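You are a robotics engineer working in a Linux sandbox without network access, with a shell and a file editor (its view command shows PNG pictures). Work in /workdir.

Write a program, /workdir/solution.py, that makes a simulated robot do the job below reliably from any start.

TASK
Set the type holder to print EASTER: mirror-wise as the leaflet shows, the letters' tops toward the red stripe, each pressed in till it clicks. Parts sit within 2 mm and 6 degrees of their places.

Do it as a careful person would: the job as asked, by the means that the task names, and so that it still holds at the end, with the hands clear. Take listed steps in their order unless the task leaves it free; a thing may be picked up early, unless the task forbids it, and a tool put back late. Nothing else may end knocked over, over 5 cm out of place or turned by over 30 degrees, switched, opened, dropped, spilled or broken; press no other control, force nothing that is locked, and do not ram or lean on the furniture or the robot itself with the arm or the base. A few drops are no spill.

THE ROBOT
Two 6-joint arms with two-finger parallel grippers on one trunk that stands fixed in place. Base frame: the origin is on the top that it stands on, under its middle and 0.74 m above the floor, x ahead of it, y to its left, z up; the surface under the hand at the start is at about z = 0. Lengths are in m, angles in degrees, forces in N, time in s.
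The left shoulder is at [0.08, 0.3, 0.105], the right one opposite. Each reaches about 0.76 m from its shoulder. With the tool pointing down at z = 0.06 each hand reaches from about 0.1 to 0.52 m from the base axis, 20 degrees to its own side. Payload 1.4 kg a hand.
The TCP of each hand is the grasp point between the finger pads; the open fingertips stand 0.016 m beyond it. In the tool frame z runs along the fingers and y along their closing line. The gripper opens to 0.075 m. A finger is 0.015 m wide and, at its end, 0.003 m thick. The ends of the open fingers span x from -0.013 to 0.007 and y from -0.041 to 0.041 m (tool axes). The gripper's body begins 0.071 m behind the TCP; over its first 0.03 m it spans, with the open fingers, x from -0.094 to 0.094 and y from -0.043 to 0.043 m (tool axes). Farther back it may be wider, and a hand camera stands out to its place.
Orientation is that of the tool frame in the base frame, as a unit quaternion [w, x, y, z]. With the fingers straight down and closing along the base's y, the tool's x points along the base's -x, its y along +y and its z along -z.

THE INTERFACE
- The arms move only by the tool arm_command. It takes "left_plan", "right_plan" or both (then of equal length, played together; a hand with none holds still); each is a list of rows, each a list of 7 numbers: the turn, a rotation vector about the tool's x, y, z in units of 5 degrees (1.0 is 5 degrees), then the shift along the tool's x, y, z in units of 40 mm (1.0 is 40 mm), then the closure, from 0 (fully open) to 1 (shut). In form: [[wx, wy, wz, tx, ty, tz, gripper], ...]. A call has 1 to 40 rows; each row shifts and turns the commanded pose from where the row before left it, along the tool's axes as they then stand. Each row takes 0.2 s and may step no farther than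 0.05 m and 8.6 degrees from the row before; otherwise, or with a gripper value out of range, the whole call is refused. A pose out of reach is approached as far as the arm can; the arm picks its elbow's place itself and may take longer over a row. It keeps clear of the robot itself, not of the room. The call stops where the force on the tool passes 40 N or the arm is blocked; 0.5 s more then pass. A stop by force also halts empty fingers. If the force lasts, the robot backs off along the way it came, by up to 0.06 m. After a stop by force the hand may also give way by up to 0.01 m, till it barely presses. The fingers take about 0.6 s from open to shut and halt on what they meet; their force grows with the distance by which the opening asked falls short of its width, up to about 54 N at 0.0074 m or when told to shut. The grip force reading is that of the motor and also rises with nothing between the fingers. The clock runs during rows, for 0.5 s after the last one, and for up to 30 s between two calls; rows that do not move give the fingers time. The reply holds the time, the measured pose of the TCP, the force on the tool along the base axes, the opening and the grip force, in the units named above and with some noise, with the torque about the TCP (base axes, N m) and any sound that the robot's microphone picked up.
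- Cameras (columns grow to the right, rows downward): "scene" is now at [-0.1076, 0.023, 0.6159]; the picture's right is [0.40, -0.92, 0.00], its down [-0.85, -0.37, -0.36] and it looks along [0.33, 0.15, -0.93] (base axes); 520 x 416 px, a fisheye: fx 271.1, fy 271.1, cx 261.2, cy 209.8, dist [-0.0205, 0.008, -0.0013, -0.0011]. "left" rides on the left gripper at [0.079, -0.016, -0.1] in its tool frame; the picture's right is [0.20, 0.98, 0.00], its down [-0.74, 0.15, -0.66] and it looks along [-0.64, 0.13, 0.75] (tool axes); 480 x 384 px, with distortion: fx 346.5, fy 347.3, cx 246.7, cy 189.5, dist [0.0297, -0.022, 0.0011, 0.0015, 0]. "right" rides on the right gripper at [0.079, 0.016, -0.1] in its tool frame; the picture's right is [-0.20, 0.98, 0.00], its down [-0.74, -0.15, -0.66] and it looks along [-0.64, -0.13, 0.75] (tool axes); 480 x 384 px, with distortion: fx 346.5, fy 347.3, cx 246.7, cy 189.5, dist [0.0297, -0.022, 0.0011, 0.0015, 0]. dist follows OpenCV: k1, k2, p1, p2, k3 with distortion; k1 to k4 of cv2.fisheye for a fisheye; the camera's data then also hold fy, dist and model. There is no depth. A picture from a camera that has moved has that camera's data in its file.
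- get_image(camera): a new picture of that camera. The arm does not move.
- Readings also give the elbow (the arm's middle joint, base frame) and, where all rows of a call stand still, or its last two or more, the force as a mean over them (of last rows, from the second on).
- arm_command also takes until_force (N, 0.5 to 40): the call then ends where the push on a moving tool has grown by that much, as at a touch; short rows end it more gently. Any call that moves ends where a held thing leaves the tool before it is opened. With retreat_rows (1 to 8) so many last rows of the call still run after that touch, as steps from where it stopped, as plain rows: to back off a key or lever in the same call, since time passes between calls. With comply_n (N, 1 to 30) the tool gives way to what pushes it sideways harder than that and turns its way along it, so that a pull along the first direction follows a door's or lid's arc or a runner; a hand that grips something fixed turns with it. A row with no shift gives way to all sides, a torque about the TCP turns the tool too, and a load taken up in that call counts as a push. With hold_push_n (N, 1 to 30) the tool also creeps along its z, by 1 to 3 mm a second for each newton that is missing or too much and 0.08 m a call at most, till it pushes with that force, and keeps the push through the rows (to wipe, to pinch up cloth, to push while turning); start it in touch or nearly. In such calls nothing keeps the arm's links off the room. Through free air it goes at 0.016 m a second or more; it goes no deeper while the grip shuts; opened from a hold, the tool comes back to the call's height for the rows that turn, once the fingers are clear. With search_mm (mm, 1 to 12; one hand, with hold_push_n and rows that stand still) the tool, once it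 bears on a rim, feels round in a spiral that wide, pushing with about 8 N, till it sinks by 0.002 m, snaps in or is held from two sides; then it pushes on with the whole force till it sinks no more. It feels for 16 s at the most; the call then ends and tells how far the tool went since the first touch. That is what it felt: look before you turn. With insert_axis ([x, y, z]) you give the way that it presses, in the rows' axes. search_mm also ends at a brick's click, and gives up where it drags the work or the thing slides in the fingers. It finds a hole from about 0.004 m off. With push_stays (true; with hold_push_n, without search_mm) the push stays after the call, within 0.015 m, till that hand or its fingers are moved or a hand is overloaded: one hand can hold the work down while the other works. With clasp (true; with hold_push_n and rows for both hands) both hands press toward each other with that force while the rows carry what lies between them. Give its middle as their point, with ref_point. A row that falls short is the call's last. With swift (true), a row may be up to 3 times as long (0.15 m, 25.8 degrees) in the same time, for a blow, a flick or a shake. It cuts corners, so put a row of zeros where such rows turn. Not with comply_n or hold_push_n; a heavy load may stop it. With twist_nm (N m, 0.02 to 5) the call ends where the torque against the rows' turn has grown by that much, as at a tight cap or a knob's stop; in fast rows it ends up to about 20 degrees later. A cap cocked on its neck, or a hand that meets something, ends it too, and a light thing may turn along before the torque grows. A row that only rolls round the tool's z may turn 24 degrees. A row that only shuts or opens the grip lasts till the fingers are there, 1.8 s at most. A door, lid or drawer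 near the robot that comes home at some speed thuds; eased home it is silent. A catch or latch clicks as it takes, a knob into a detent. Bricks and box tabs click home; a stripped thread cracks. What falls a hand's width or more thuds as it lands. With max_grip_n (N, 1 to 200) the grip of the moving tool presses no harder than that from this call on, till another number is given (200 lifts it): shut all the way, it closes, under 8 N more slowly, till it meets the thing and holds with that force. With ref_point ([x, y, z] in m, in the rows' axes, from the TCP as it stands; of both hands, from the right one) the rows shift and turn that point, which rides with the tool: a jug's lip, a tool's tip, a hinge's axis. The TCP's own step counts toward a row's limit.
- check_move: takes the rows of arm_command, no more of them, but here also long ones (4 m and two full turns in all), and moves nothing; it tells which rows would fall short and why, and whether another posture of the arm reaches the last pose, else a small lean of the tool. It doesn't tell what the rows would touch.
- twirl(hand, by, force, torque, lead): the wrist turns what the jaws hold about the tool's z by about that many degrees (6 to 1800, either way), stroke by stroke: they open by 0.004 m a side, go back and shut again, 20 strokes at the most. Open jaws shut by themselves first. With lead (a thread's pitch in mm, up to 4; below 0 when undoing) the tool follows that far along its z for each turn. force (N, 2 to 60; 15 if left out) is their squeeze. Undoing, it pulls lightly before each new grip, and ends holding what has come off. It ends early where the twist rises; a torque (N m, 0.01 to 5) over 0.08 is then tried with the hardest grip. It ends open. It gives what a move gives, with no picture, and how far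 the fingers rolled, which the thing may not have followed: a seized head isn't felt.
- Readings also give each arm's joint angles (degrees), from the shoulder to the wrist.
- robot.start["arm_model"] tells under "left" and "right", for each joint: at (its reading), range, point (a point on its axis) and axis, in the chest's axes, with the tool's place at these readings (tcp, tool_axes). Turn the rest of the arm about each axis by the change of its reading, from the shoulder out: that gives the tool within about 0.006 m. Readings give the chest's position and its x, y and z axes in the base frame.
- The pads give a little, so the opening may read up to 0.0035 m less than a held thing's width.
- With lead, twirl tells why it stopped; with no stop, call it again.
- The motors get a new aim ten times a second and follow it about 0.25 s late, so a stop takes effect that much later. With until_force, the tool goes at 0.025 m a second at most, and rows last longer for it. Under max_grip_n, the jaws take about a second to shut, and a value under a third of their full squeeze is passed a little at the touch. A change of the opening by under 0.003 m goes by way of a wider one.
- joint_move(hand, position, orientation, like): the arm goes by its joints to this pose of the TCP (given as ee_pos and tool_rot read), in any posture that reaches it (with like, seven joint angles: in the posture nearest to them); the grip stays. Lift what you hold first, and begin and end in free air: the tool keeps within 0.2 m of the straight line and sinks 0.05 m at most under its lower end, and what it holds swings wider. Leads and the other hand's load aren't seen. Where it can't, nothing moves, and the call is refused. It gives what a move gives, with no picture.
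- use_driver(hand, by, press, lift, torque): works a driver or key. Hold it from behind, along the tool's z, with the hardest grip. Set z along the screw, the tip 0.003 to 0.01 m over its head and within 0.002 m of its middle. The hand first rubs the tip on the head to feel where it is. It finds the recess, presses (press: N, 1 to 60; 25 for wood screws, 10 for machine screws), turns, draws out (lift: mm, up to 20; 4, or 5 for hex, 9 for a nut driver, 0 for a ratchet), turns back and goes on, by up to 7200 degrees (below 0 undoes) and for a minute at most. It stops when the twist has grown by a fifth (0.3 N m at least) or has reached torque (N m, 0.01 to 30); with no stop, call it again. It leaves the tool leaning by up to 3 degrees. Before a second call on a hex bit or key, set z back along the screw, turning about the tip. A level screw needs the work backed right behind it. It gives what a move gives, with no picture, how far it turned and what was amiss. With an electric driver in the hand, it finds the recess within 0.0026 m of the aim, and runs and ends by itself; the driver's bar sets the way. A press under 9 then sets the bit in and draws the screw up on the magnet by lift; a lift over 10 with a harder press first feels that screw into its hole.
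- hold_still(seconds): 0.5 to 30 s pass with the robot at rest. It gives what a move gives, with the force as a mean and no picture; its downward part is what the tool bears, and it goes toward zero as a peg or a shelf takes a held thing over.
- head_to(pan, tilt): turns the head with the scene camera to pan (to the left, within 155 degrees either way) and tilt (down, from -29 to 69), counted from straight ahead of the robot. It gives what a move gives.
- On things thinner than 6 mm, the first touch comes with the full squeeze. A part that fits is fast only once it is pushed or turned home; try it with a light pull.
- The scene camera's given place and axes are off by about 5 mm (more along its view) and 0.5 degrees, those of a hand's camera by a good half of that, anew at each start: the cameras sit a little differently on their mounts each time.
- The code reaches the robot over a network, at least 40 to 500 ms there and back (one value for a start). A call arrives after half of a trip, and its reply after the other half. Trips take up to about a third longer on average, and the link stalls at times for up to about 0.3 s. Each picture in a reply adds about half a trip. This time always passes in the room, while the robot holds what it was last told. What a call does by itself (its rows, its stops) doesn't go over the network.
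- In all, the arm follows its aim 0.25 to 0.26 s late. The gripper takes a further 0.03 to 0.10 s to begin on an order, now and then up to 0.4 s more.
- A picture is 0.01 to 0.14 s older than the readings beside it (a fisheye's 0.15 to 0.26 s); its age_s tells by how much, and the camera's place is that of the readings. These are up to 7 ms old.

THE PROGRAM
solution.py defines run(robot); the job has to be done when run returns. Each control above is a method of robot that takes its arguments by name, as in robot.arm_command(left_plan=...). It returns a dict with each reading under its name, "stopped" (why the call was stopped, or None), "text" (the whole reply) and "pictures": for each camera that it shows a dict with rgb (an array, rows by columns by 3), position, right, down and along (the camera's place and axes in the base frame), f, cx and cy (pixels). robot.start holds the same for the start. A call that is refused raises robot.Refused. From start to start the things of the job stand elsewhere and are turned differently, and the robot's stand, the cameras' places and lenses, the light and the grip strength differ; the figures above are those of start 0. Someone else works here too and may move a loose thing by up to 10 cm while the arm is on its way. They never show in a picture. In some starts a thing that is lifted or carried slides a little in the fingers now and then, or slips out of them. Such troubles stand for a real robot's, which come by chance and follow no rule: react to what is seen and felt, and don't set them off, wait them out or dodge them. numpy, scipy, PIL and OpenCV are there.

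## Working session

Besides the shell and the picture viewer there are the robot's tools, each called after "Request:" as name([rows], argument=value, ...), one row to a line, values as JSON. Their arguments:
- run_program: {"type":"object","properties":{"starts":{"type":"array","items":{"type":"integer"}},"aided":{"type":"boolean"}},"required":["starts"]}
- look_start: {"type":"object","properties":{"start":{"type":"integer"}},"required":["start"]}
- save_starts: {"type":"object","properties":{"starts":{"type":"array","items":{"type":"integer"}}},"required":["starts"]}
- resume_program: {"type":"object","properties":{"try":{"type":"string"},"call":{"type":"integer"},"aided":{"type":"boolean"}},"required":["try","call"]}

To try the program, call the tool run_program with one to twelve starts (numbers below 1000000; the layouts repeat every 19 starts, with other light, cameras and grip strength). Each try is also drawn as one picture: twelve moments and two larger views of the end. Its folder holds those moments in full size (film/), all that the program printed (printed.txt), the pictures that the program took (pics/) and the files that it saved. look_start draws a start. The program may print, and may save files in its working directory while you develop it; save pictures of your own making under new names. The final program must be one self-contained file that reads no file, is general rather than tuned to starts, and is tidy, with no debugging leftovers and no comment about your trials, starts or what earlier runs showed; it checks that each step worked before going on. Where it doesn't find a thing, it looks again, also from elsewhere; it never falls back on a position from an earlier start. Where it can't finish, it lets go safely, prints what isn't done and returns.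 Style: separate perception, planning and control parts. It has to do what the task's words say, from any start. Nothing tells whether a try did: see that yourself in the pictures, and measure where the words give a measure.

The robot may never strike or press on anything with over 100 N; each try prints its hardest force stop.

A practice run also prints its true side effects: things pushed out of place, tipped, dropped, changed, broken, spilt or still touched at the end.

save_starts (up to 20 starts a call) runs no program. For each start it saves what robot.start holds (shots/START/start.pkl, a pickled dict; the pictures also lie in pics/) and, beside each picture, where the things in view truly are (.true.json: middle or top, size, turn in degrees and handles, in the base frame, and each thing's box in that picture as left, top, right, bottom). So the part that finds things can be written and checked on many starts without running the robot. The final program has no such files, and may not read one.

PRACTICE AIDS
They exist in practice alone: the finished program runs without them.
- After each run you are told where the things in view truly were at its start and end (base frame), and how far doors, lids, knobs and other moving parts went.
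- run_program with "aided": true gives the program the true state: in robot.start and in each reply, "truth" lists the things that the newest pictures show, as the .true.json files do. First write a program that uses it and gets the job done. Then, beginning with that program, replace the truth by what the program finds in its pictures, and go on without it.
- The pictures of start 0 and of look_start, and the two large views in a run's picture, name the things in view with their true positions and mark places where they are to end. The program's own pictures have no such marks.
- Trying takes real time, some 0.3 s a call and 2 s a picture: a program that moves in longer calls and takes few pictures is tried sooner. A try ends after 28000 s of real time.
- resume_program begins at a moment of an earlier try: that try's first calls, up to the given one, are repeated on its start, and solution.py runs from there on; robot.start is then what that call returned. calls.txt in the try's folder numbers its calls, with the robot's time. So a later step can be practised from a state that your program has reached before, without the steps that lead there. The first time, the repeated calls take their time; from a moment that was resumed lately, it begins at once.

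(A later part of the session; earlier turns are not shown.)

View /workdir/view/s1.png

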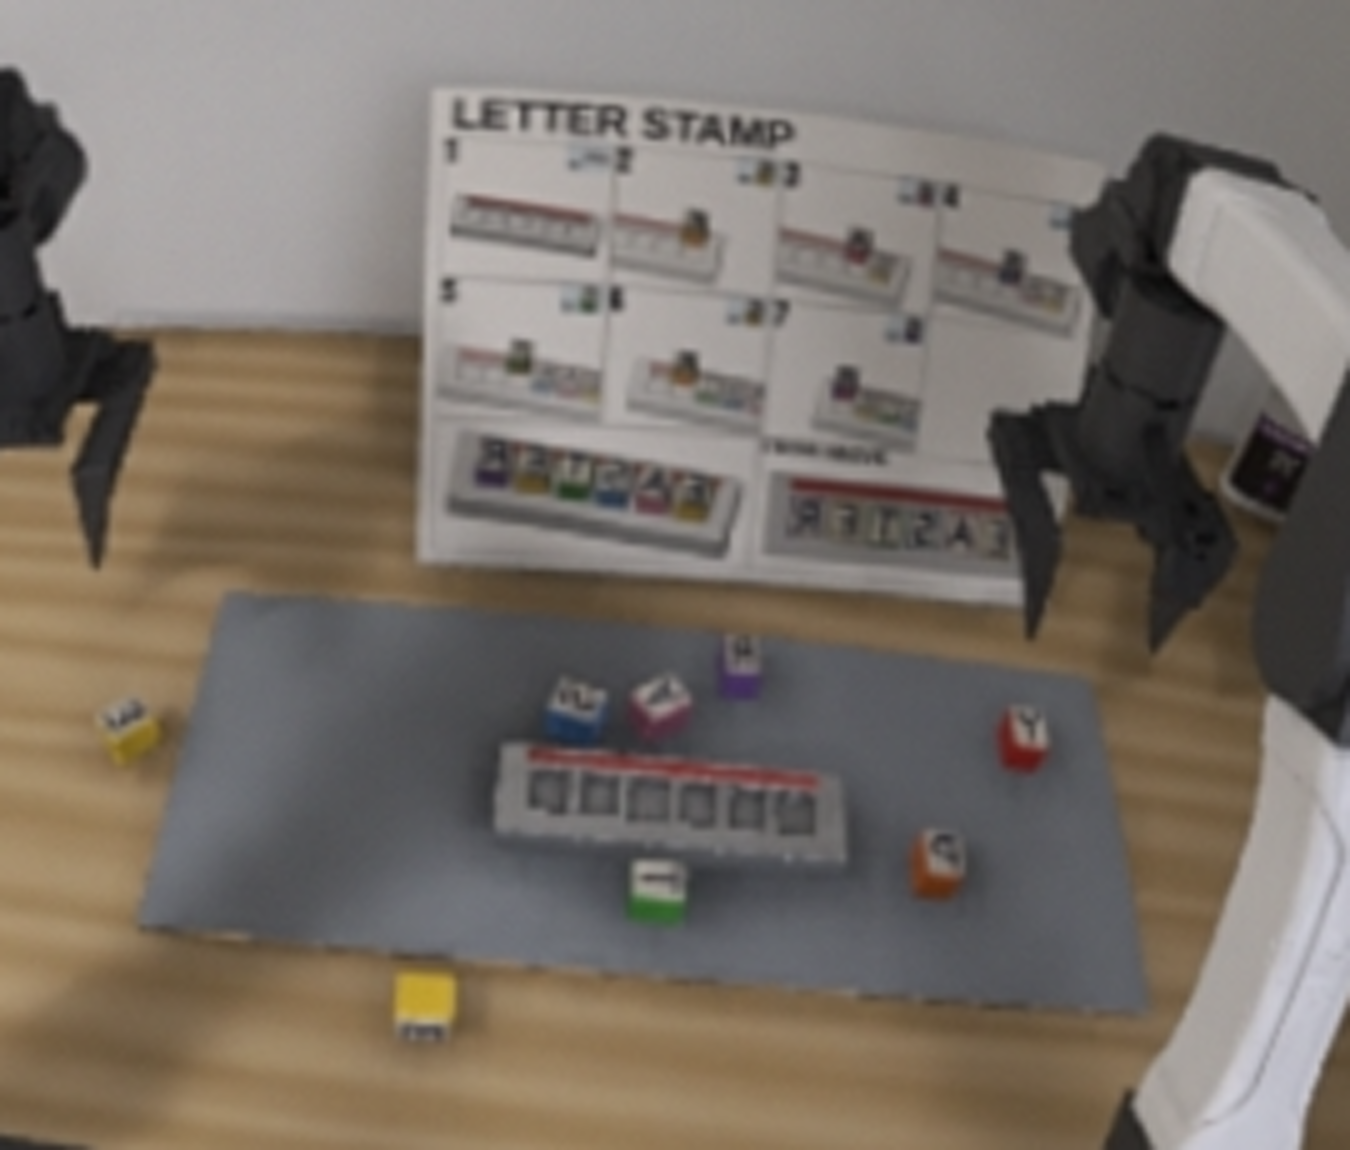

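View /workdir/view/scenes0.png

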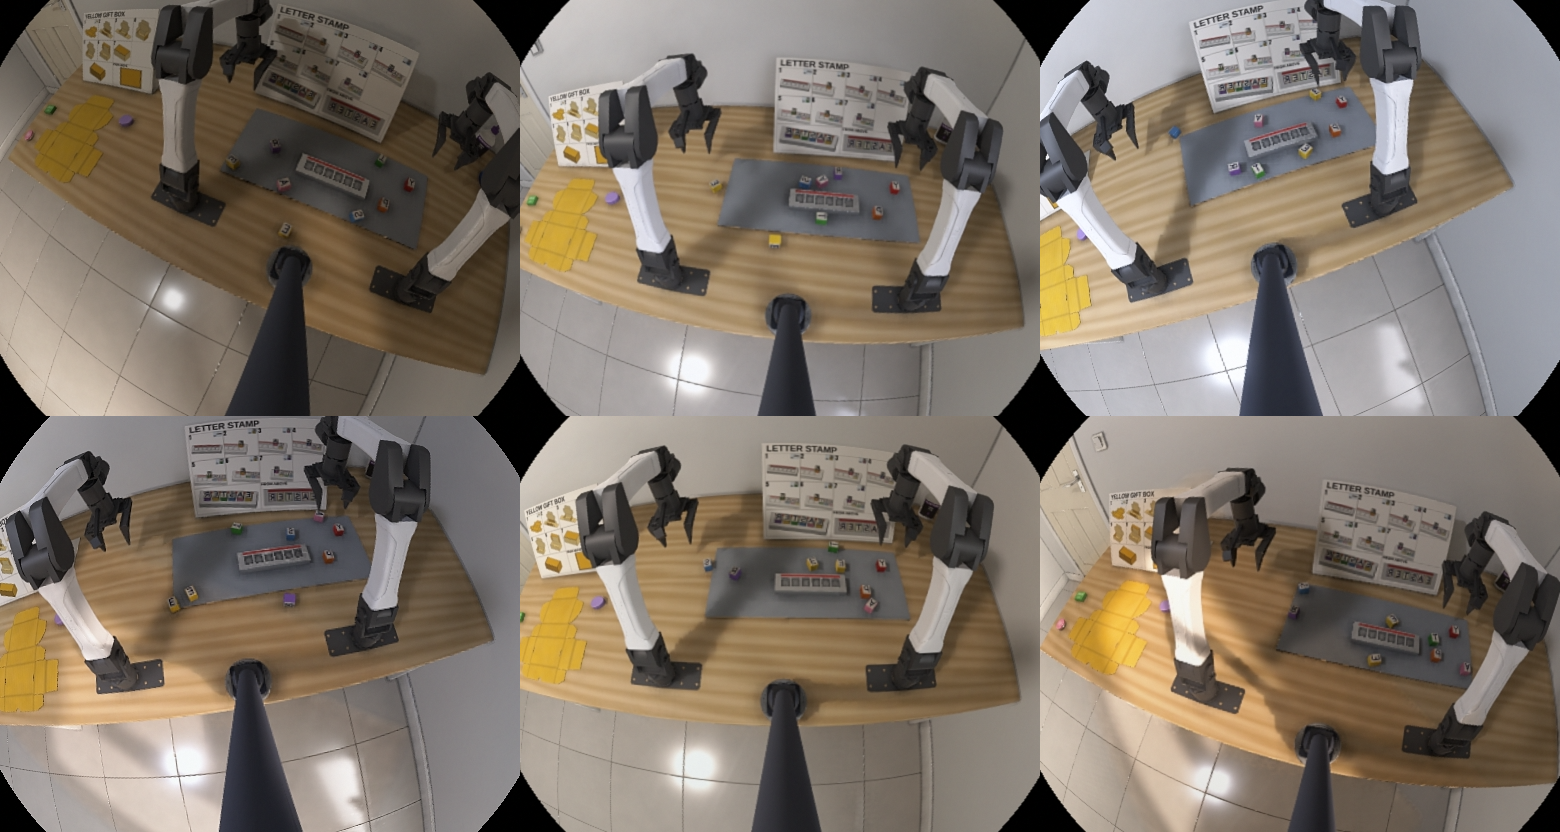

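View /workdir/view/scenes6.png

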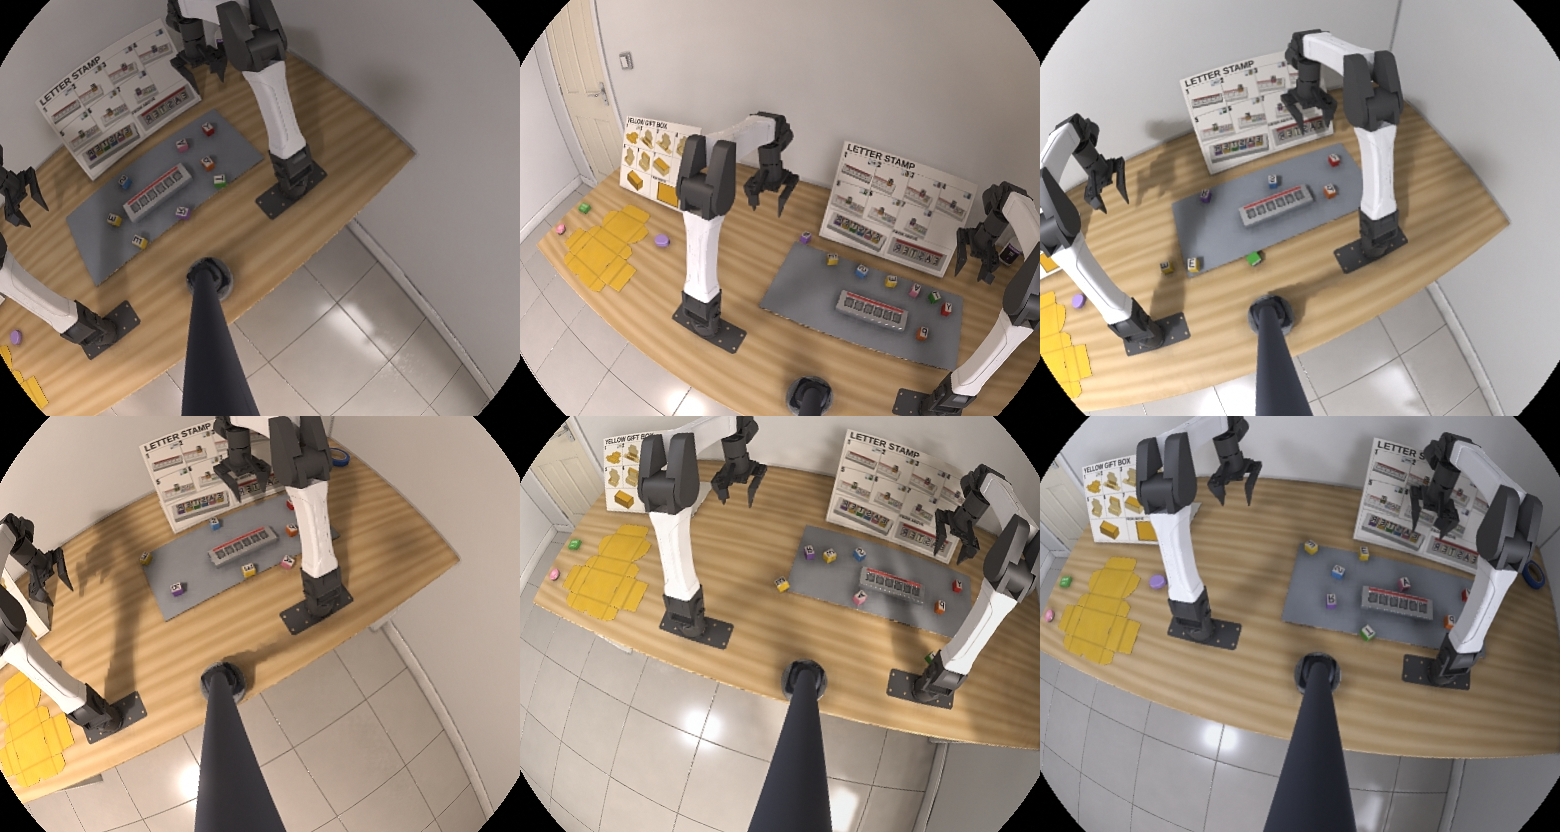

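View /workdir/view/scenes12.png

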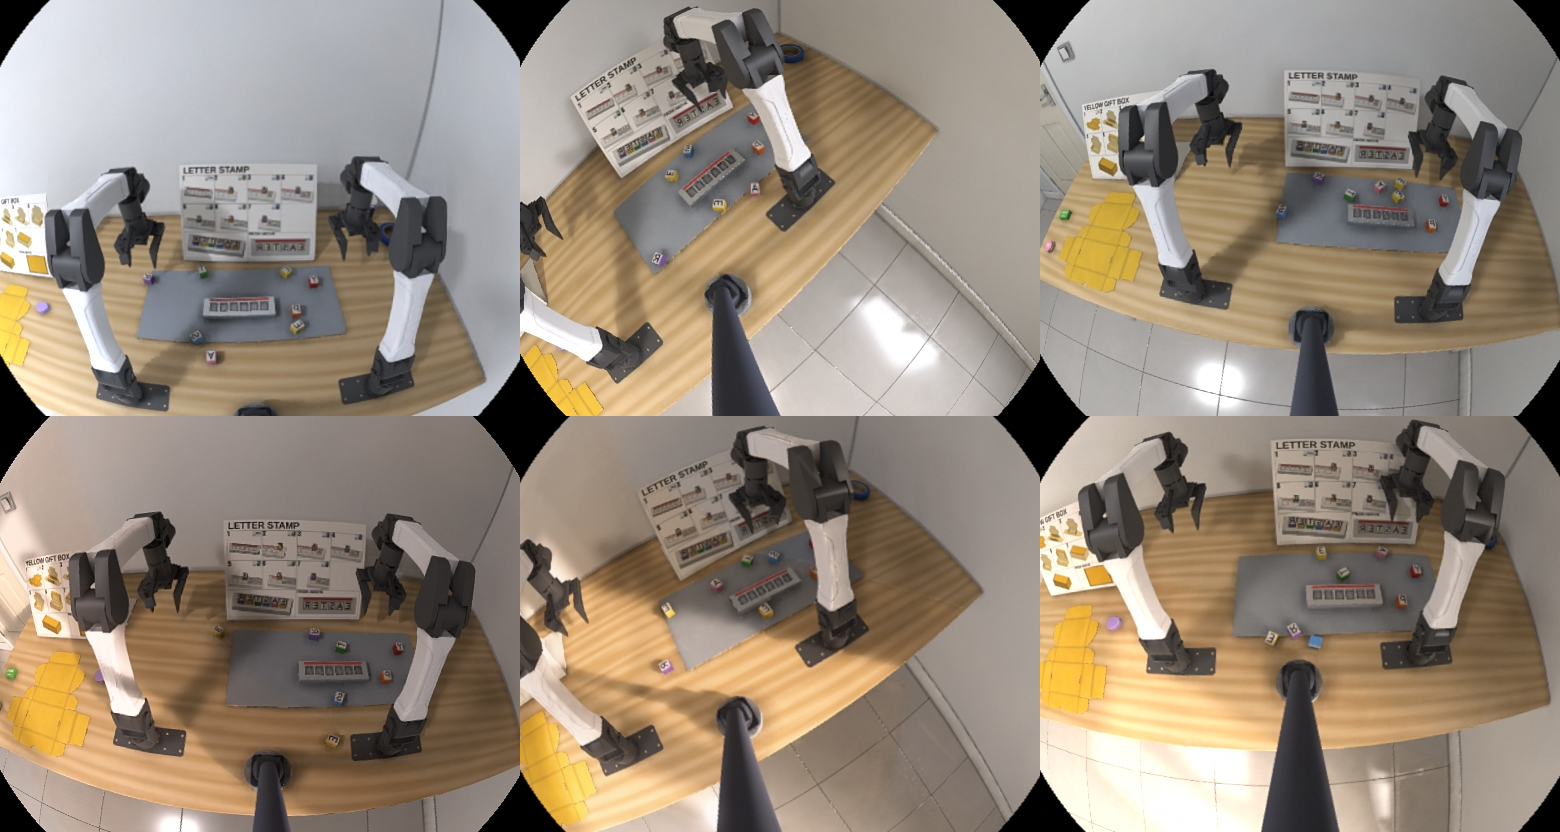

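```bash
mkdir -p /workdir/dev && cd /workdir && cat > dev/lib0.py <<'EOF'
import time, pickle
import numpy as np, cv2
from scipy.spatial.transform import Rotation as Rot
np.set_printoptions(precision=4, suppress=True, linewidth=200)
def q2R(q): return Rot.from_quat([q[1],q[2],q[3],q[0]]).as_matrix()
def R2q(R):
    q=Rot.from_matrix(R).as_quat(); return [q[3],q[0],q[1],q[2]]
def down(yaw,pitch=0):
    return Rot.from_euler('z',yaw,degrees=True).as_matrix()@np.diag([-1.,1,-1])@Rot.from_euler('y',pitch,degrees=True).as_matrix()
def rows_between(p0,R0,p1,R1,g,step=0.03,ang=8):
    rv=Rot.from_matrix(R0.T@R1).as_rotvec()
    n=max(1,int(np.ceil(max(np.linalg.norm(p1-p0)/step,np.degrees(np.linalg.norm(rv))/ang))))
    out=[];R=R0
    for i in range(n):
        out.append([*(np.degrees(rv/n)/5),*(R.T@(p1-p0)/n/0.04),g])
        R=R@Rot.from_rotvec(rv/n).as_matrix()
    return [[float(x) for x in r] for r in out]
EOF
cat > dev/e1.py <<'EOF'
def run(robot):
    st=robot.start
    print([m for m in dir(robot) if not m.startswith('_')])
    print(st['truth'])
    h='right'
    last=[st]
    def pose(): return np.array(last[0][h+'_ee_pos']),q2R(last[0][h+'_tool_rot'])
    def go(p,R,g=0,**kw):
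        p0,R0=pose()
        t=time.time()
        r=robot.arm_command(right_plan=rows_between(p0,R0,np.array(p),R,g),**kw)
        last[0]=r
        p1,R1=pose()
        print('go',np.array(p),'err mm',(p1-p)*1000,'rot err',np.degrees(Rot.from_matrix(R1@R.T).as_rotvec()),r['stopped'],list(r['pictures']),r['time_s'],round(time.time()-t,2),r['right_joint angles'],r['right_contact_force'])
        return r
    r=go([0.35,-0.25,0.18],down(0))
    print(r['text']); print(r.keys())
    for i in range(3):
        r=robot.arm_command(right_plan=[[0,0,0,0,0,0,0]]); last[0]=r; print('zero',r['right_ee_pos'],r['right_tool_rot'],list(r['pictures']))
    go([0.33,-0.07,0.18],down(0))
    go([0.38,-0.11,0.16],down(0,-35))
    go([0.33,-0.07,0.10],down(0))
    go([0.315,-0.07,0.10],down(90))
    go([0.315,-0.07,0.06],down(90))
    go([0.315,-0.135,0.06],down(90))
    go([0.315,-0.135,0.06],down(90),g=0.63)
    go([0.315,-0.07,0.13],down(90,30))
    go([0.315,-0.07,0.13],down(0,35))
    go([0.19,0.05,0.08],down(60))
    go([0.19,0.05,0.08],down(20))
    r=robot.get_image(camera='right'); print(r['text'],r.keys())
    r=robot.check_move(right_plan=[[0,0,0,0,10,0,0]]); print(r)
    r=robot.head_to(pan=0,tilt=60); print(r['text'],list(r['pictures']))
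    r=robot.hold_still(seconds=0.5); print(r['text'],list(r['pictures']))
EOF
cat dev/lib0.py dev/e1.py > solution.py
```

```text
(no output)
```

Request:
run_program(starts=[1], aided=true)

```text
start 1: the program ran to its end; ended at 27 s after 19 calls; force stops 0; side effects: none; picture: runs/003_start1/film.png
truly, at the start (base frame, m): letter e block middle [0.342, 0.241, 0.014], turned -134.0 degrees; letter a block middle [0.383, -0.062, 0.02], turned 34.0 degrees; letter s block middle [0.374, -0.014, 0.02], turned -17.0 degrees; letter t block middle [0.262, -0.063, 0.02], turned 179.0 degrees; letter e block middle [0.189, 0.051, 0.011], turned -163.0 degrees; letter r block middle [0.421, -0.109, 0.02], turned -88.0 degrees; letter y block middle [0.39, -0.285, 0.02], turned -90.0 degrees; letter p block middle [0.295, -0.22, 0.02], turned -90.0 degrees; project board middle [0.34, -0.07, 0.003], turned -90.0 degrees; type holder middle [0.315, -0.07, 0.017], turned -90.0 degrees; letter stamp leaflet middle [0.603, -0.114, 0.133], turned -87.0 degrees; egg-shaped soap middle [0.27, 0.59, 0.009], turned -170.0 degrees; glue bottle middle [0.68, -0.55, 0.088], turned -110.0 degrees; masking tape middle [0.57, -0.63, 0.013], turned 110.0 degrees
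truly, at the end (base frame, m): letter e block middle [0.342, 0.241, 0.014], turned -134.0 degrees; letter a block middle [0.383, -0.062, 0.02], turned 34.0 degrees; letter s block middle [0.374, -0.014, 0.02], turned -17.0 degrees; letter t block middle [0.262, -0.063, 0.02], turned 179.0 degrees; letter e block middle [0.189, 0.051, 0.011], turned -163.0 degrees; letter r block middle [0.421, -0.109, 0.02], turned -88.0 degrees; type holder middle [0.315, -0.07, 0.017], turned -90.0 degrees; project board middle [0.34, -0.07, 0.003], turned -90.0 degrees; egg-shaped soap middle [0.27, 0.59, 0.009], turned -170.0 degrees; letter stamp leaflet middle [0.603, -0.114, 0.133], turned -87.0 degrees
z': [0.006, 0.033]}, {'name': 'type holder', 'centre': [0.315, -0.07, 0.017], 'size': [0.19, 0.056, 0.022], 'yaw': -90.0, 'tilt': 0, 'foot_top_z': [0.006, 0.028]}, {'name': 'project board', 'centre': [0.34, -0.07, 0.003], 'size': [0.56, 0.24, 0.006], 'yaw': -90.0, 'tilt': 0, 'foot_top_z': [0.0, 0.006]}, {'name': 'letter p block', 'centre': [0.295, -0.22, 0.02], 'size': [0.022, 0.028, 0.027], 'yaw': -90.0, 'tilt': 0, 'foot_top_z': [0.006, 0.033]}, {'name': 'egg-shaped soap', 'centre': [0.27, 0.59, 0.009], 'size': [0.04, 0.054, 0.018], 'yaw': -170.0, 'tilt': 0, 'foot_top_z': [0.0, 0.018]}, {'name': 'letter y block', 'centre': [0.39, -0.285, 0.02], 'size': [0.022, 0.028, 0.027], 'yaw': -90.0, 'tilt': 0, 'foot_top_z': [0.006, 0.033]}, {'name': 'letter stamp leaflet', 'centre': [0.603, -0.114, 0.133], 'size': [0.42, 0.193, 0.265], 'yaw': -87.0, 'tilt': 0, 'foot_top_z': [0.0, 0.265]}], 'pictures': {}}
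time_s: 25.5
left_ee_pos: [0.3938, 0.2967, 0.113]
left_tool_rot: [-0.018, 0.0, 1.0, -0.002]
left_contact_force: [0.4, 0.5, -0.2]
left_wrist_torque: [-0.02, 0.03, 0.0]
left_finger_gap: 0.075
left_finger_force: 0.0
left_joint angles: [0.4, 25.7, 0.0, 76.2, 80.3, 89.8, 0.4]
left_elbow: [0.1931, 0.2969, 0.3412]
right_ee_pos: [0.1886, 0.0498, 0.0774]
right_tool_rot: [-0.004, -0.174, 0.985, -0.005]
right_contact_force: [0.4, -0.2, 0.3]
right_wrist_torque: [0.07, 0.01, -0.01]
right_finger_gap: 0.0748
right_finger_force: 0.1
right_joint angles: [65.0, 30.5, 0.0, 76.8, 73.5, 89.9, 45.0]
right_elbow: [0.1259, -0.1578, 0.3337]
chest position: [0.0, -0.0001, 0.1049]
chest axes: [[1.0, 0.0, 0.0], [0.0, 1.0, 0.0], [0.0, 0.0, 1.0]]
head pan, tilt: [0.0, 60.0] []
time_s: 26.8
left_ee_pos: [0.3938, 0.2967, 0.113]
left_tool_rot: [-0.018, 0.0, 1.0, -0.002]
left_contact_force: [0.4, 0.4, 0.4]
left_mean force: [0.25, 0.0, -0.2]
left_wrist_torque: [0.01, 0.02, -0.02]
left_finger_gap: 0.075
left_finger_force: 0.1
left_joint angles: [0.4, 25.7, 0.0, 76.2, 80.3, 89.8, 0.4]
left_elbow: [0.1931, 0.2969, 0.3412]
right_ee_pos: [0.1886, 0.0498, 0.0774]
right_tool_rot: [-0.004, -0.174, 0.985, -0.005]
right_contact_force: [-0.1, 0.5, -1.0]
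right_mean force: [-0.05, 0.15, -0.07]
right_wrist_torque: [-0.02, 0.0, -0.02]
right_finger_gap: 0.0748
right_finger_force: 0.1
right_joint angles: [65.0, 30.5, 0.0, 76.8, 73.5, 89.9, 45.0]
right_elbow: [0.1259, -0.1578, 0.3337]
chest position: [0.0, -0.0001, 0.1049]
chest axes: [[1.0, 0.0, 0.0], [0.0, 1.0, 0.0], [0.0, 0.0, 1.0]]
head pan, tilt: [0.0, 60.0] []
```

```bash
cd /workdir/runs/003_start1; ls . pics film | head -120 | tr '\n' ' '; echo; cut -c1-330 printed.txt | grep -v '^left\|^chest' | head -70; cat calls.txt | cut -c1-200
```

```text
.: calls.txt film film.png pics printed.txt solution.py  film: 00_0s.png 01_0s.png 02_6s.png 03_6s.png 04_13s.png 05_13s.png 06_18s.png 07_18s.png 08_23s.png 09_23s.png 10_27s.png 11_27s.png  pics: 000_left.json 000_left.png 000_right.json 000_right.png 000_scene.json 000_scene.png 020_right.json 020_right.png 
['Refused', 'start']
[{'name': 'letter e block', 'centre': [0.342, 0.241, 0.014], 'size': [0.022, 0.028, 0.027], 'yaw': -134.0, 'tilt': 0, 'foot_top_z': [0.0, 0.027]}, {'name': 'letter a block', 'centre': [0.383, -0.062, 0.02], 'size': [0.022, 0.028, 0.027], 'yaw': 34.0, 'tilt': 0, 'foot_top_z': [0.006, 0.033]}, {'name': 'letter s block', 'centre': 
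go [ 0.35 -0.25  0.18] err mm [ 13.8  -9.9 -15.9] rot err [ 0.2292 -0.4584  0.    ] None [] 1.5 1.19 [6.5, 17.8, 0.0, 74.9, 86.8, 89.9, 6.5] [0.4, -0.1, 0.6]
time_s: 1.5
right_ee_pos: [0.3638, -0.2599, 0.1641]
right_tool_rot: [0.004, 0.0, 1.0, 0.002]
right_contact_force: [0.4, -0.1, 0.6]
right_wrist_torque: [-0.01, -0.01, 0.01]
right_finger_gap: 0.0752
right_finger_force: 0.0
right_joint angles: [6.5, 17.8, 0.0, 74.9, 86.8, 89.9, 6.5]
right_elbow: [0.162, -0.2902, 0.3578]
right hand out of reach, approached as far as the arm can: row 4 (row 4: joint 4 at its end (1 is at the shoulder); short by 0.021 m and 0.0 degrees)
right joints allow a turn about the tool's z of: [110.0, -130.0]
head pan, tilt: [6.0, 58.1]
dict_keys(['stopped', 'text', 'time_s', 'left_ee_pos', 'left_tool_rot', 'left_contact_force', 'left_wrist_torque', 'left_finger_gap', 'left_finger_force', 'left_joint angles', 'left_elbow', 'right_ee_pos', 'right_tool_rot', 'right_contact_force', 'right_wrist_torque', 'right_finger_gap', 'right_finger_force', 'right_joint angles
zero [0.3638, -0.2599, 0.1641] [0.004, 0.0, 1.0, 0.002] []
zero [0.3638, -0.2599, 0.1641] [0.004, 0.0, 1.0, 0.002] []
zero [0.3638, -0.2599, 0.1641] [0.004, 0.0, 1.0, 0.002] []
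go [ 0.33 -0.07  0.18] err mm [  25.1 -144.1  -14.9] rot err [ 0.4584 -0.4584  0.1146] None [] 5.8 1.07 [14.1, 17.6, 0.0, 74.9, 86.9, 89.7, 14.0] [-0.1, -0.8, 0.1]
go [ 0.38 -0.11  0.16] err mm [-4.2 -0.4  0. ] rot err [-0.4372  0.9209 -0.1378] None [] 7.7 2.41 [36.4, 3.2, 0.0, 96.3, 52.1, 109.8, 31.3] [2.8, 1.5, 0.6]
go [ 0.33 -0.07  0.1 ] err mm [ 0.  -1.3  1.8] rot err [ 0.1146 -0.9167  0.1146] None [] 9.5 1.41 [36.3, 25.4, 0.0, 78.6, 75.3, 90.5, 36.2] [-2.2, -1.5, 0.1]
go [ 0.315 -0.07   0.1  ] err mm [ 1.5  0.5 -1.9] rot err [-0.6483  0.8104 -0.4862] None [] 12.7 2.47 [46.8, 24.1, 0.0, 81.5, 75.4, 89.9, -42.8] [0.2, 0.7, -0.2]
go [ 0.315 -0.07   0.06 ] err mm [1.  0.6 0.4] rot err [ 0.4052 -0.2431  0.    ] None [] 13.9 1.82 [47.0, 23.6, 0.0, 90.7, 65.2, 90.0, -43.0] [-0.2, 0.4, 0.9]
go [ 0.315 -0.135  0.06 ] err mm [ 0.2  0.6 -0.2] rot err [-0.     -0.1621  0.1621] None [] 15.4 1.08 [39.4, 14.2, 0.0, 103.5, 62.2, 90.0, -50.7] [1.2, 0.6, -0.1]
go [ 0.315 -0.135  0.06 ] err mm [-0.5 -0.1  0. ] rot err [-0.2431  0.081   0.1621] None [] 16.4 0.76 [39.4, 14.2, 0.0, 103.4, 62.5, 90.1, -50.7] [-0.1, -0.6, -0.2]
go [ 0.315 -0.07   0.13 ] err mm [ -0.2 -24.8 -26.5] rot err [12.5137 -0.4648  0.4607] None [] 17.9 1.12 [49.6, 30.8, 0.0, 75.4, 86.9, 101.7, -39.3] [-1.1, -2.4, -0.7]
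go [ 0.315 -0.07   0.13 ] err mm [  1.  -23.4 -27.9] rot err [ 13.0289 -14.3086  88.8168] None [] 18.9 1.74 [49.5, 31.4, 0.0, 74.9, 86.9, 101.7, -38.5] [-0.4, -0.6, -0.8]
go [0.19 0.05 0.08] err mm [-0.7 -3.6  0.6] rot err [-0.5271  0.2252  0.1581] None [] 21.2 1.65 [68.5, 33.0, 0.0, 72.2, 75.5, 89.9, 8.3] [0.5, -0.2, 0.6]
go [0.19 0.05 0.08] err mm [-1.5  0.  -2.5] rot err [-0.6637  0.4647 -0.077 ] None [] 23.2 1.48 [65.0, 30.5, 0.0, 76.8, 73.4, 89.9, 45.1] [0.8, 1.2, 0.3]
taken dict_keys(['stopped', 'text', 'taken', 'truth', 'pictures'])
{'stopped': None, 'text': 'right hand would fall short: row 1 (row 1: joint 4 at its end (1 is at the shoulder); short by 0.306 m and 0.0 degrees; no clear posture reaches the last pose from here)', 'right hand would fall short': 'row 1 (row 1: joint 4 at its end (1 is at the shoulder); short by 0.306 m and 0.0 degrees; no clear
time_s: 25.5
right_ee_pos: [0.1886, 0.0498, 0.0774]
right_tool_rot: [-0.004, -0.174, 0.985, -0.005]
right_contact_force: [0.4, -0.2, 0.3]
right_wrist_torque: [0.07, 0.01, -0.01]
right_finger_gap: 0.0748
right_finger_force: 0.1
right_joint angles: [65.0, 30.5, 0.0, 76.8, 73.5, 89.9, 45.0]
right_elbow: [0.1259, -0.1578, 0.3337]
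head pan, tilt: [0.0, 60.0] []
time_s: 26.8
right_ee_pos: [0.1886, 0.0498, 0.0774]
right_tool_rot: [-0.004, -0.174, 0.985, -0.005]
right_contact_force: [-0.1, 0.5, -1.0]
right_mean force: [-0.05, 0.15, -0.07]
right_wrist_torque: [-0.02, 0.0, -0.02]
right_finger_gap: 0.0748
right_finger_force: 0.1
right_joint angles: [65.0, 30.5, 0.0, 76.8, 73.5, 89.9, 45.0]
right_elbow: [0.1259, -0.1578, 0.3337]
head pan, tilt: [0.0, 60.0] []
1 1.5 s arm_command
2 2.5 s arm_command
3 3.5 s arm_command
4 4.6 s arm_command
5 5.8 s arm_command
6 7.7 s arm_command
7 9.5 s arm_command
8 12.7 s arm_command
9 13.9 s arm_command
10 15.4 s arm_command
11 16.4 s arm_command
12 17.9 s arm_command
13 18.9 s arm_command
14 21.2 s arm_command
15 23.2 s arm_command
16 23.6 s get_image
17 24.1 s check_move
18 25.5 s head_to
19 26.8 s hold_still
```

View /workdir/runs/003_start1/film.png

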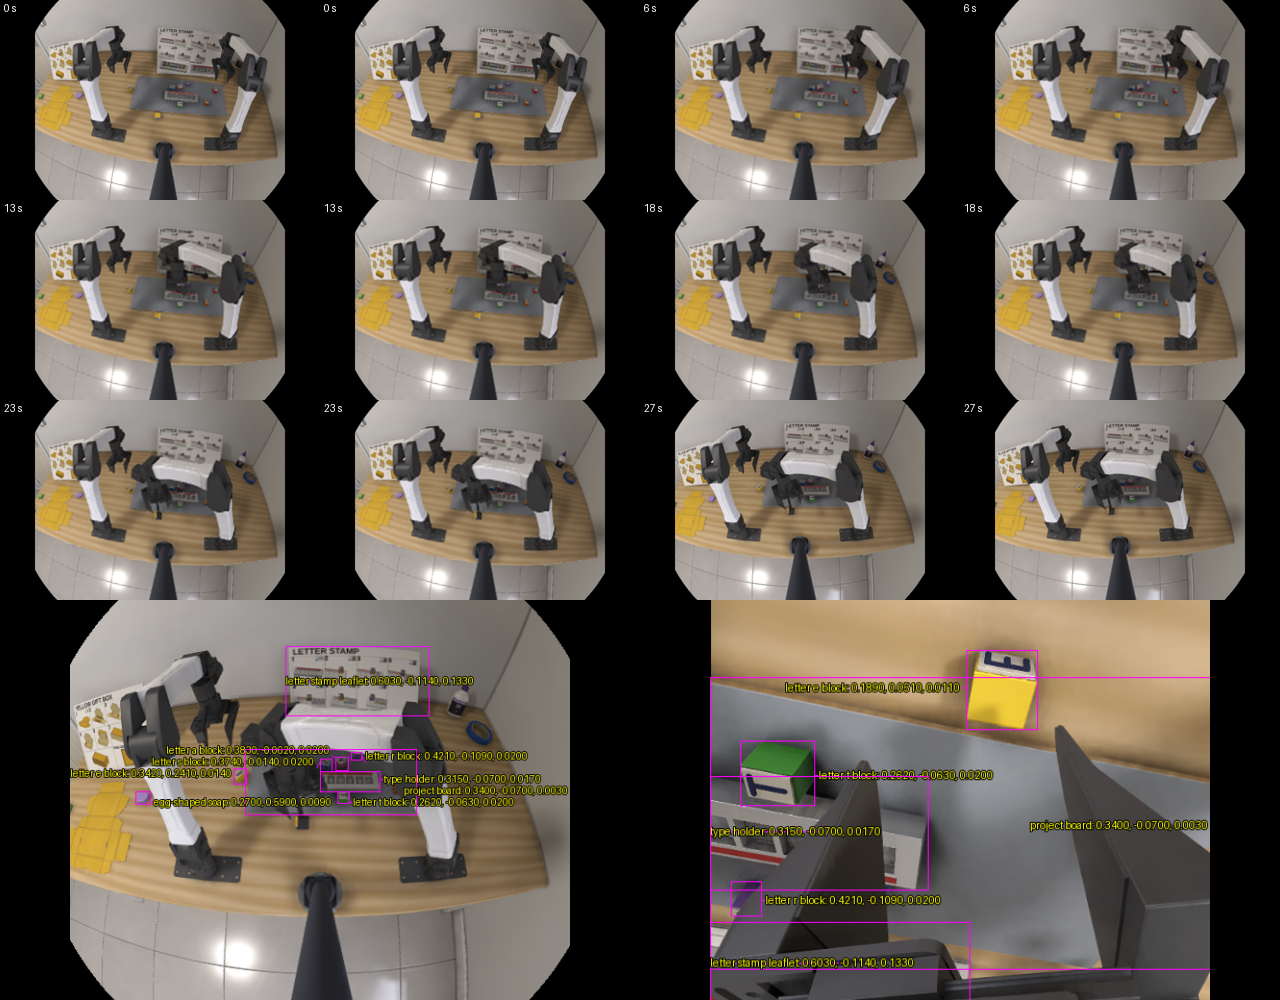

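```bash
cd /workdir && cat > dev/e2.py <<'EOF'
def run(robot):
    st=robot.start
    h='right'
    last=[st]; log=[]
    def pose(): return np.array(last[0][h+'_ee_pos']),q2R(last[0][h+'_tool_rot'])
    def go(p,R,g=0,pic=True,**kw):
        p0,R0=pose()
        r=robot.arm_command(right_plan=rows_between(p0,R0,np.array(p),R,g),**kw)
        last[0]=r
        p1,R1=pose()
        print('go',np.array(p),'err mm',(p1-p)*1000,'rot err',np.degrees(Rot.from_matrix(R1@R.T).as_rotvec()),r['stopped'],r['time_s'],r['right_joint angles'],r['right_contact_force'])
        if pic:
            t=time.time()
            im=robot.get_image(camera='right'); log.append((r,im)); print('pic',time.time()-t)
        return r
    go([0.33,-0.07,0.12],down(0))
    go([0.40,-0.04,0.14],down(0,-40))
    go([0.40,-0.20,0.14],down(0,-40))
    go([0.33,-0.07,0.08],down(0,15))
    go([0.315,-0.07,0.10],down(90))
    go([0.315,-0.07,0.06],down(90))
    go([0.315,-0.135,0.06],down(90))
    go([0.315,-0.135,0.06],down(90),g=0.63)
    go([0.315,-0.07,0.055],down(90),g=0.63)
    go([0.315,-0.005,0.055],down(90),g=1)
    for ax in (3,4,5):
      for sgn in (1,-1):
        for i in range(6):
            row=[0,0,0,0,0,0,1]; row[ax]=sgn*0.5/40
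            r=robot.arm_command(right_plan=[row]); last[0]=r; print('small',ax,sgn,r['right_ee_pos'],r['right_tool_rot'],r['right_contact_force'],r['time_s'])
    go([0.39,-0.05,0.08],down(0))
    go([0.42,-0.11,0.06],down(0))
    go([0.30,-0.24,0.08],down(0))
    go([0.19,0.05,0.06],down(60))
    pickle.dump(log,open('log.pkl','wb'))
EOF
cat dev/lib0.py dev/e2.py > solution.py
```

```text
(no output)
```

Request:
run_program(starts=[1])

```text
start 1: the program ran to its end; ended at 72 s after 64 calls; force stops 0; side effects: none; picture: runs/004_start1/film.png
truly, at the start (base frame, m): letter e block middle [0.342, 0.241, 0.014], turned -134.0 degrees; letter a block middle [0.383, -0.062, 0.02], turned 34.0 degrees; letter s block middle [0.374, -0.014, 0.02], turned -17.0 degrees; letter t block middle [0.262, -0.063, 0.02], turned 179.0 degrees; letter e block middle [0.189, 0.051, 0.011], turned -163.0 degrees; letter r block middle [0.421, -0.109, 0.02], turned -88.0 degrees; letter y block middle [0.39, -0.285, 0.02], turned -90.0 degrees; letter p block middle [0.295, -0.22, 0.02], turned -90.0 degrees; project board middle [0.34, -0.07, 0.003], turned -90.0 degrees; type holder middle [0.315, -0.07, 0.017], turned -90.0 degrees; letter stamp leaflet middle [0.603, -0.114, 0.133], turned -87.0 degrees; egg-shaped soap middle [0.27, 0.59, 0.009], turned -170.0 degrees; glue bottle middle [0.68, -0.55, 0.088], turned -110.0 degrees; masking tape middle [0.57, -0.63, 0.013], turned 110.0 degrees
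truly, at the end (base frame, m): letter e block middle [0.342, 0.241, 0.014], turned -134.0 degrees; letter a block middle [0.383, -0.062, 0.02], turned 34.0 degrees; letter s block middle [0.374, -0.014, 0.02], turned -17.0 degrees; letter t block middle [0.262, -0.063, 0.02], turned 179.0 degrees; letter e block middle [0.189, 0.051, 0.011], turned -163.0 degrees; type holder middle [0.315, -0.07, 0.017], turned -90.0 degrees; project board middle [0.34, -0.07, 0.003], turned -90.0 degrees; egg-shaped soap middle [0.27, 0.59, 0.009], turned -170.0 degrees; letter stamp leaflet middle [0.603, -0.114, 0.133], turned -87.0 degrees
9.9
small 4 1 [0.3142, -0.0051, 0.0541] [-0.004, -0.705, 0.71, -0.001] [1.0, 0.0, -0.8] 40.9
small 4 1 [0.3139, -0.0055, 0.0538] [-0.005, -0.705, 0.71, -0.001] [1.2, 1.2, 0.6] 41.9
small 4 -1 [0.3138, -0.0056, 0.0536] [-0.006, -0.705, 0.709, -0.001] [-0.7, -0.2, -0.6] 42.9
small 4 -1 [0.3138, -0.0055, 0.0537] [-0.005, -0.705, 0.71, -0.001] [0.7, 0.2, -0.5] 44.0
small 4 -1 [0.3139, -0.0055, 0.0537] [-0.005, -0.705, 0.71, -0.001] [-0.6, -0.4, 0.0] 45.0
small 4 -1 [0.3144, -0.0053, 0.0542] [-0.004, -0.705, 0.71, -0.001] [-0.2, -1.2, 0.1] 46.0
small 4 -1 [0.3149, -0.0057, 0.0544] [-0.004, -0.704, 0.71, -0.001] [-0.9, 0.1, -0.3] 47.1
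small 4 -1 [0.3158, -0.0047, 0.0553] [-0.002, -0.704, 0.71, -0.001] [-0.8, -0.3, -0.3] 48.1
small 5 1 [0.3158, -0.0045, 0.0553] [-0.002, -0.704, 0.71, -0.001] [-0.3, 0.9, 0.8] 49.1
small 5 1 [0.3158, -0.0045, 0.0553] [-0.002, -0.704, 0.71, -0.001] [0.3, -0.1, 0.3] 50.2
small 5 1 [0.3156, -0.0059, 0.0541] [-0.003, -0.703, 0.711, -0.001] [-1.7, -2.1, -1.1] 51.2
small 5 1 [0.3154, -0.0056, 0.0542] [-0.003, -0.704, 0.71, -0.001] [-0.3, 0.5, -1.6] 52.2
small 5 1 [0.3155, -0.0051, 0.053] [-0.003, -0.704, 0.71, -0.001] [-1.9, -2.3, 0.3] 53.2
small 5 1 [0.3154, -0.0049, 0.0531] [-0.003, -0.704, 0.71, -0.001] [-0.6, -0.5, -0.5] 54.2
small 5 -1 [0.3154, -0.0049, 0.0531] [-0.003, -0.704, 0.71, -0.001] [-0.5, 0.1, 0.0] 55.2
small 5 -1 [0.3155, -0.0049, 0.0531] [-0.003, -0.704, 0.71, -0.001] [-0.4, -0.3, 0.3] 56.2
small 5 -1 [0.3159, -0.005, 0.0537] [-0.002, -0.704, 0.71, -0.001] [-1.1, -2.6, 0.0] 57.3
small 5 -1 [0.3156, -0.005, 0.0539] [-0.002, -0.704, 0.71, -0.001] [-0.7, 0.7, 0.4] 58.3
small 5 -1 [0.3156, -0.0049, 0.0538] [-0.002, -0.704, 0.71, -0.001] [-0.4, -0.2, -0.5] 59.3
small 5 -1 [0.3162, -0.0047, 0.0558] [-0.002, -0.704, 0.71, -0.001] [-0.1, -0.2, -0.4] 60.4
go [ 0.39 -0.05  0.08] err mm [-0.2  1.6 -1.1] rot err [ 0.     -0.3438  0.3438] None 63.6 [34.0, 42.5, 0.0, 56.7, 80.5, 90.1, 33.7] [2.8, 2.1, 1.4]
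pic 1.0388216972351074
go [ 0.42 -0.11  0.06] err mm [-0.4 -1.5 -0.2] rot err [-0.2292  0.3438 -0.1146] None 65.4 [25.0, 41.5, 0.0, 63.0, 76.0, 90.0, 25.1] [0.5, 0.6, 0.2]
pic 1.5672955513000488
go [ 0.3  -0.24  0.08] err mm [-0.8 -0.3 -0.2] rot err [-0.2292  0.4584 -0.1146] None 68.0 [11.9, 5.2, 0.0, 109.5, 65.8, 90.1, 12.1] [1.5, 1.1, 0.0]
pic 0.9709651470184326
go [0.19 0.05 0.06] err mm [-0.1  0.8  0.8] rot err [ 0.584  -0.3242 -0.155 ] None 71.4 [68.7, 33.0, 0.0, 76.4, 69.9, 90.1, 8.9] [-1.3, -3.0, -0.1]
pic 1.5791521072387695
```

```bash
cd /workdir/runs/004_start1; ls . pics | tr '\n' ' '; echo; head -42 printed.txt | grep -v ^pic| cut -c1-200; cat > /workdir/dev/mont.py <<'EOF'
import sys,cv2,numpy as np,os
def mont(files,out,cols=3,scale=1.0,label=True):
    ims=[]
    for f in files:
        im=cv2.imread(f) if isinstance(f,str) else f.copy()
        if scale!=1: im=cv2.resize(im,None,fx=scale,fy=scale,interpolation=cv2.INTER_CUBIC if scale>1 else cv2.INTER_AREA)
        if label and isinstance(f,str): cv2.putText(im,os.path.basename(f)[:-4],(3,14),0,0.5,(0,255,255),1)
        ims.append(im)
    h=max(i.shape[0] for i in ims); w=max(i.shape[1] for i in ims)
    ims=[cv2.copyMakeBorder(i,0,h-i.shape[0],0,w-i.shape[1],0) for i in ims]
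    while len(ims)%cols: ims.append(ims[0]*0)
    cv2.imwrite(out,np.vstack([np.hstack(ims[k:k+cols]) for k in range(0,len(ims),cols)]))
if __name__=='__main__':
    mont(sys.argv[4:],sys.argv[1],int(sys.argv[2]),float(sys.argv[3]))
EOF
python3 /workdir/dev/mont.py /workdir/view/m.png 4 1 $(ls pics/*right.png | tail -n +2)
```

```text
.: calls.txt film film.png log.pkl pics printed.txt solution.py  pics: 000_left.json 000_left.png 000_right.json 000_right.png 000_scene.json 000_scene.png 002_right.json 002_right.png 004_right.json 004_right.png 007_right.json 007_right.png 009_right.json 009_right.png 012_right.json 012_right.png 014_right.json 014_right.png 016_right.json 016_right.png 019_right.json 019_right.png 021_right.json 021_right.png 023_right.json 023_right.png 069_right.json 069_right.png 072_right.json 072_right.png 074_right.json 074_right.png 077_right.json 077_right.png 
go [ 0.33 -0.07  0.12] err mm [-1.   1.3 -0.4] rot err [ 0.2292 -0.3438  0.1146] None 2.3 [36.5, 26.2, 0.0, 73.4, 80.1, 90.0, 36.3] [-0.7, -0.6, 0.6]
go [ 0.4  -0.04  0.14] err mm [ 1.1 -0.5 -2.1] rot err [-0.4994  0.5921 -0.3038] None 4.6 [44.1, 14.4, 0.0, 89.8, 45.6, 116.6, 36.9] [1.6, 0.8, 1.0]
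go [ 0.4  -0.2   0.14] err mm [-0.1 -0.8  0.7] rot err [ 0.1077 -0.1327  0.0392] None 7.1 [20.3, -7.3, 0.0, 113.9, 35.0, 102.8, 15.9] [0.4, 0.2, 0.4]
go [ 0.33 -0.07  0.08] err mm [ 5.5  2.4 -0.1] rot err [ 0.8403 -1.5602  0.2362] None 10.0 [32.8, 39.1, 0.0, 65.9, 85.9, 82.1, 31.7] [-3.2, -1.3, -0.7]
go [ 0.315 -0.07   0.1  ] err mm [-5.3 -2.5 -0.2] rot err [-0.9724  1.7827 -0.4862] None 13.7 [47.0, 23.5, 0.0, 82.1, 76.4, 89.3, -42.5] [-0.9, -1.1, 0.4]
go [ 0.315 -0.07   0.06 ] err mm [0.5 0.6 2.2] rot err [ 0.4052 -0.2431  0.    ] None 15.4 [47.0, 23.4, 0.0, 90.5, 65.6, 89.9, -43.0] [-1.2, -1.0, 0.2]
go [ 0.315 -0.135  0.06 ] err mm [-0.6  0.1 -1.4] rot err [0.     0.1621 0.1621] None 17.3 [39.4, 14.3, 0.0, 103.8, 62.0, 89.9, -50.8] [2.0, 0.2, -0.1]
go [ 0.315 -0.135  0.06 ] err mm [-0.4 -0.4 -1.2] rot err [-0.1621  0.      0.1621] None 19.2 [39.4, 14.3, 0.0, 103.7, 62.1, 90.1, -50.8] [-0.5, -0.8, 0.1]
go [ 0.315 -0.07   0.055] err mm [0.9 0.3 1.8] rot err [ 0.3239 -0.3239  0.4049] None 21.1 [47.1, 23.7, 0.0, 91.4, 64.5, 90.0, -43.4] [-1.3, -1.6, -1.4]
go [ 0.315 -0.005  0.055] err mm [0.7 0.2 0.3] rot err [-0.1621  0.      0.1621] None 22.9 [53.0, 35.7, 0.0, 73.5, 70.9, 90.1, -37.1] [-2.3, -2.3, -1.4]
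small 3 1 [0.3164, -0.0042, 0.0555] [0.0, 0.708, -0.706, 0.0] [-0.4, -0.7, -0.1] 24.4
small 3 1 [0.3167, -0.0045, 0.0555] [0.0, 0.708, -0.706, 0.0] [-0.1, -0.7, -0.3] 25.4
small 3 1 [0.3167, -0.0045, 0.0555] [0.0, 0.708, -0.706, 0.0] [-1.3, -0.5, -0.7] 26.4
small 3 1 [0.3167, -0.0054, 0.0558] [0.001, 0.707, -0.707, 0.001] [0.3, 0.4, -0.2] 27.5
small 3 1 [0.3156, -0.0079, 0.0534] [-0.006, -0.705, 0.71, -0.001] [-1.6, -2.0, -0.3] 28.6
small 3 1 [0.3157, -0.0076, 0.0536] [-0.005, -0.705, 0.709, -0.001] [-0.9, 1.1, -0.5] 29.7
small 3 -1 [0.3157, -0.0076, 0.0536] [-0.005, -0.705, 0.709, -0.001] [-0.3, -0.8, -0.1] 30.6
small 3 -1 [0.316, -0.0064, 0.0549] [-0.003, -0.705, 0.709, -0.001] [-0.8, -1.0, -0.2] 31.6
small 3 -1 [0.3161, -0.0064, 0.055] [-0.002, -0.705, 0.709, -0.001] [-1.2, -0.5, -0.1] 32.7
small 3 -1 [0.3162, -0.0054, 0.0554] [-0.002, -0.705, 0.709, -0.001] [-0.4, -2.0, -0.9] 33.7
small 3 -1 [0.3163, -0.0053, 0.0554] [-0.001, -0.705, 0.709, 0.0] [-0.1, 0.5, -0.8] 34.8
small 3 -1 [0.3164, -0.0045, 0.0555] [-0.002, -0.705, 0.709, -0.001] [-1.9, -0.4, 0.1] 35.8
small 4 1 [0.3164, -0.0042, 0.0557] [-0.001, -0.705, 0.709, -0.001] [0.9, 1.2, 0.2] 36.8
small 4 1 [0.3164, -0.0042, 0.0556] [-0.001, -0.705, 0.709, -0.001] [-0.1, -0.7, 0.1] 37.8
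small 4 1 [0.3149, -0.0055, 0.054] [-0.004, -0.705, 0.71, -0.001] [0.8, 0.7, 0.7] 38.9
small 4 1 [0.3148, -0.0055, 0.054] [-0.004, -0.705, 0.71, -0.001] [-0.3, 0.7, 0.2] 39.9
small 4 1 [0.3142, -0.0051, 0.0541] [-0.004, -0.705, 0.71, -0.001] [1.0, 0.0, -0.8] 40.9
small 4 1 [0.3139, -0.0055, 0.0538] [-0.005, -0.705, 0.71, -0.001] [1.2, 1.2, 0.6] 41.9
small 4 -1 [0.3138, -0.0056, 0.0536] [-0.006, -0.705, 0.709, -0.001] [-0.7, -0.2, -0.6] 42.9
small 4 -1 [0.3138, -0.0055, 0.0537] [-0.005, -0.705, 0.71, -0.001] [0.7, 0.2, -0.5] 44.0
small 4 -1 [0.3139, -0.0055, 0.0537] [-0.005, -0.705, 0.71, -0.001] [-0.6, -0.4, 0.0] 45.0
small 4 -1 [0.3144, -0.0053, 0.0542] [-0.004, -0.705, 0.71, -0.001] [-0.2, -1.2, 0.1] 46.0
```

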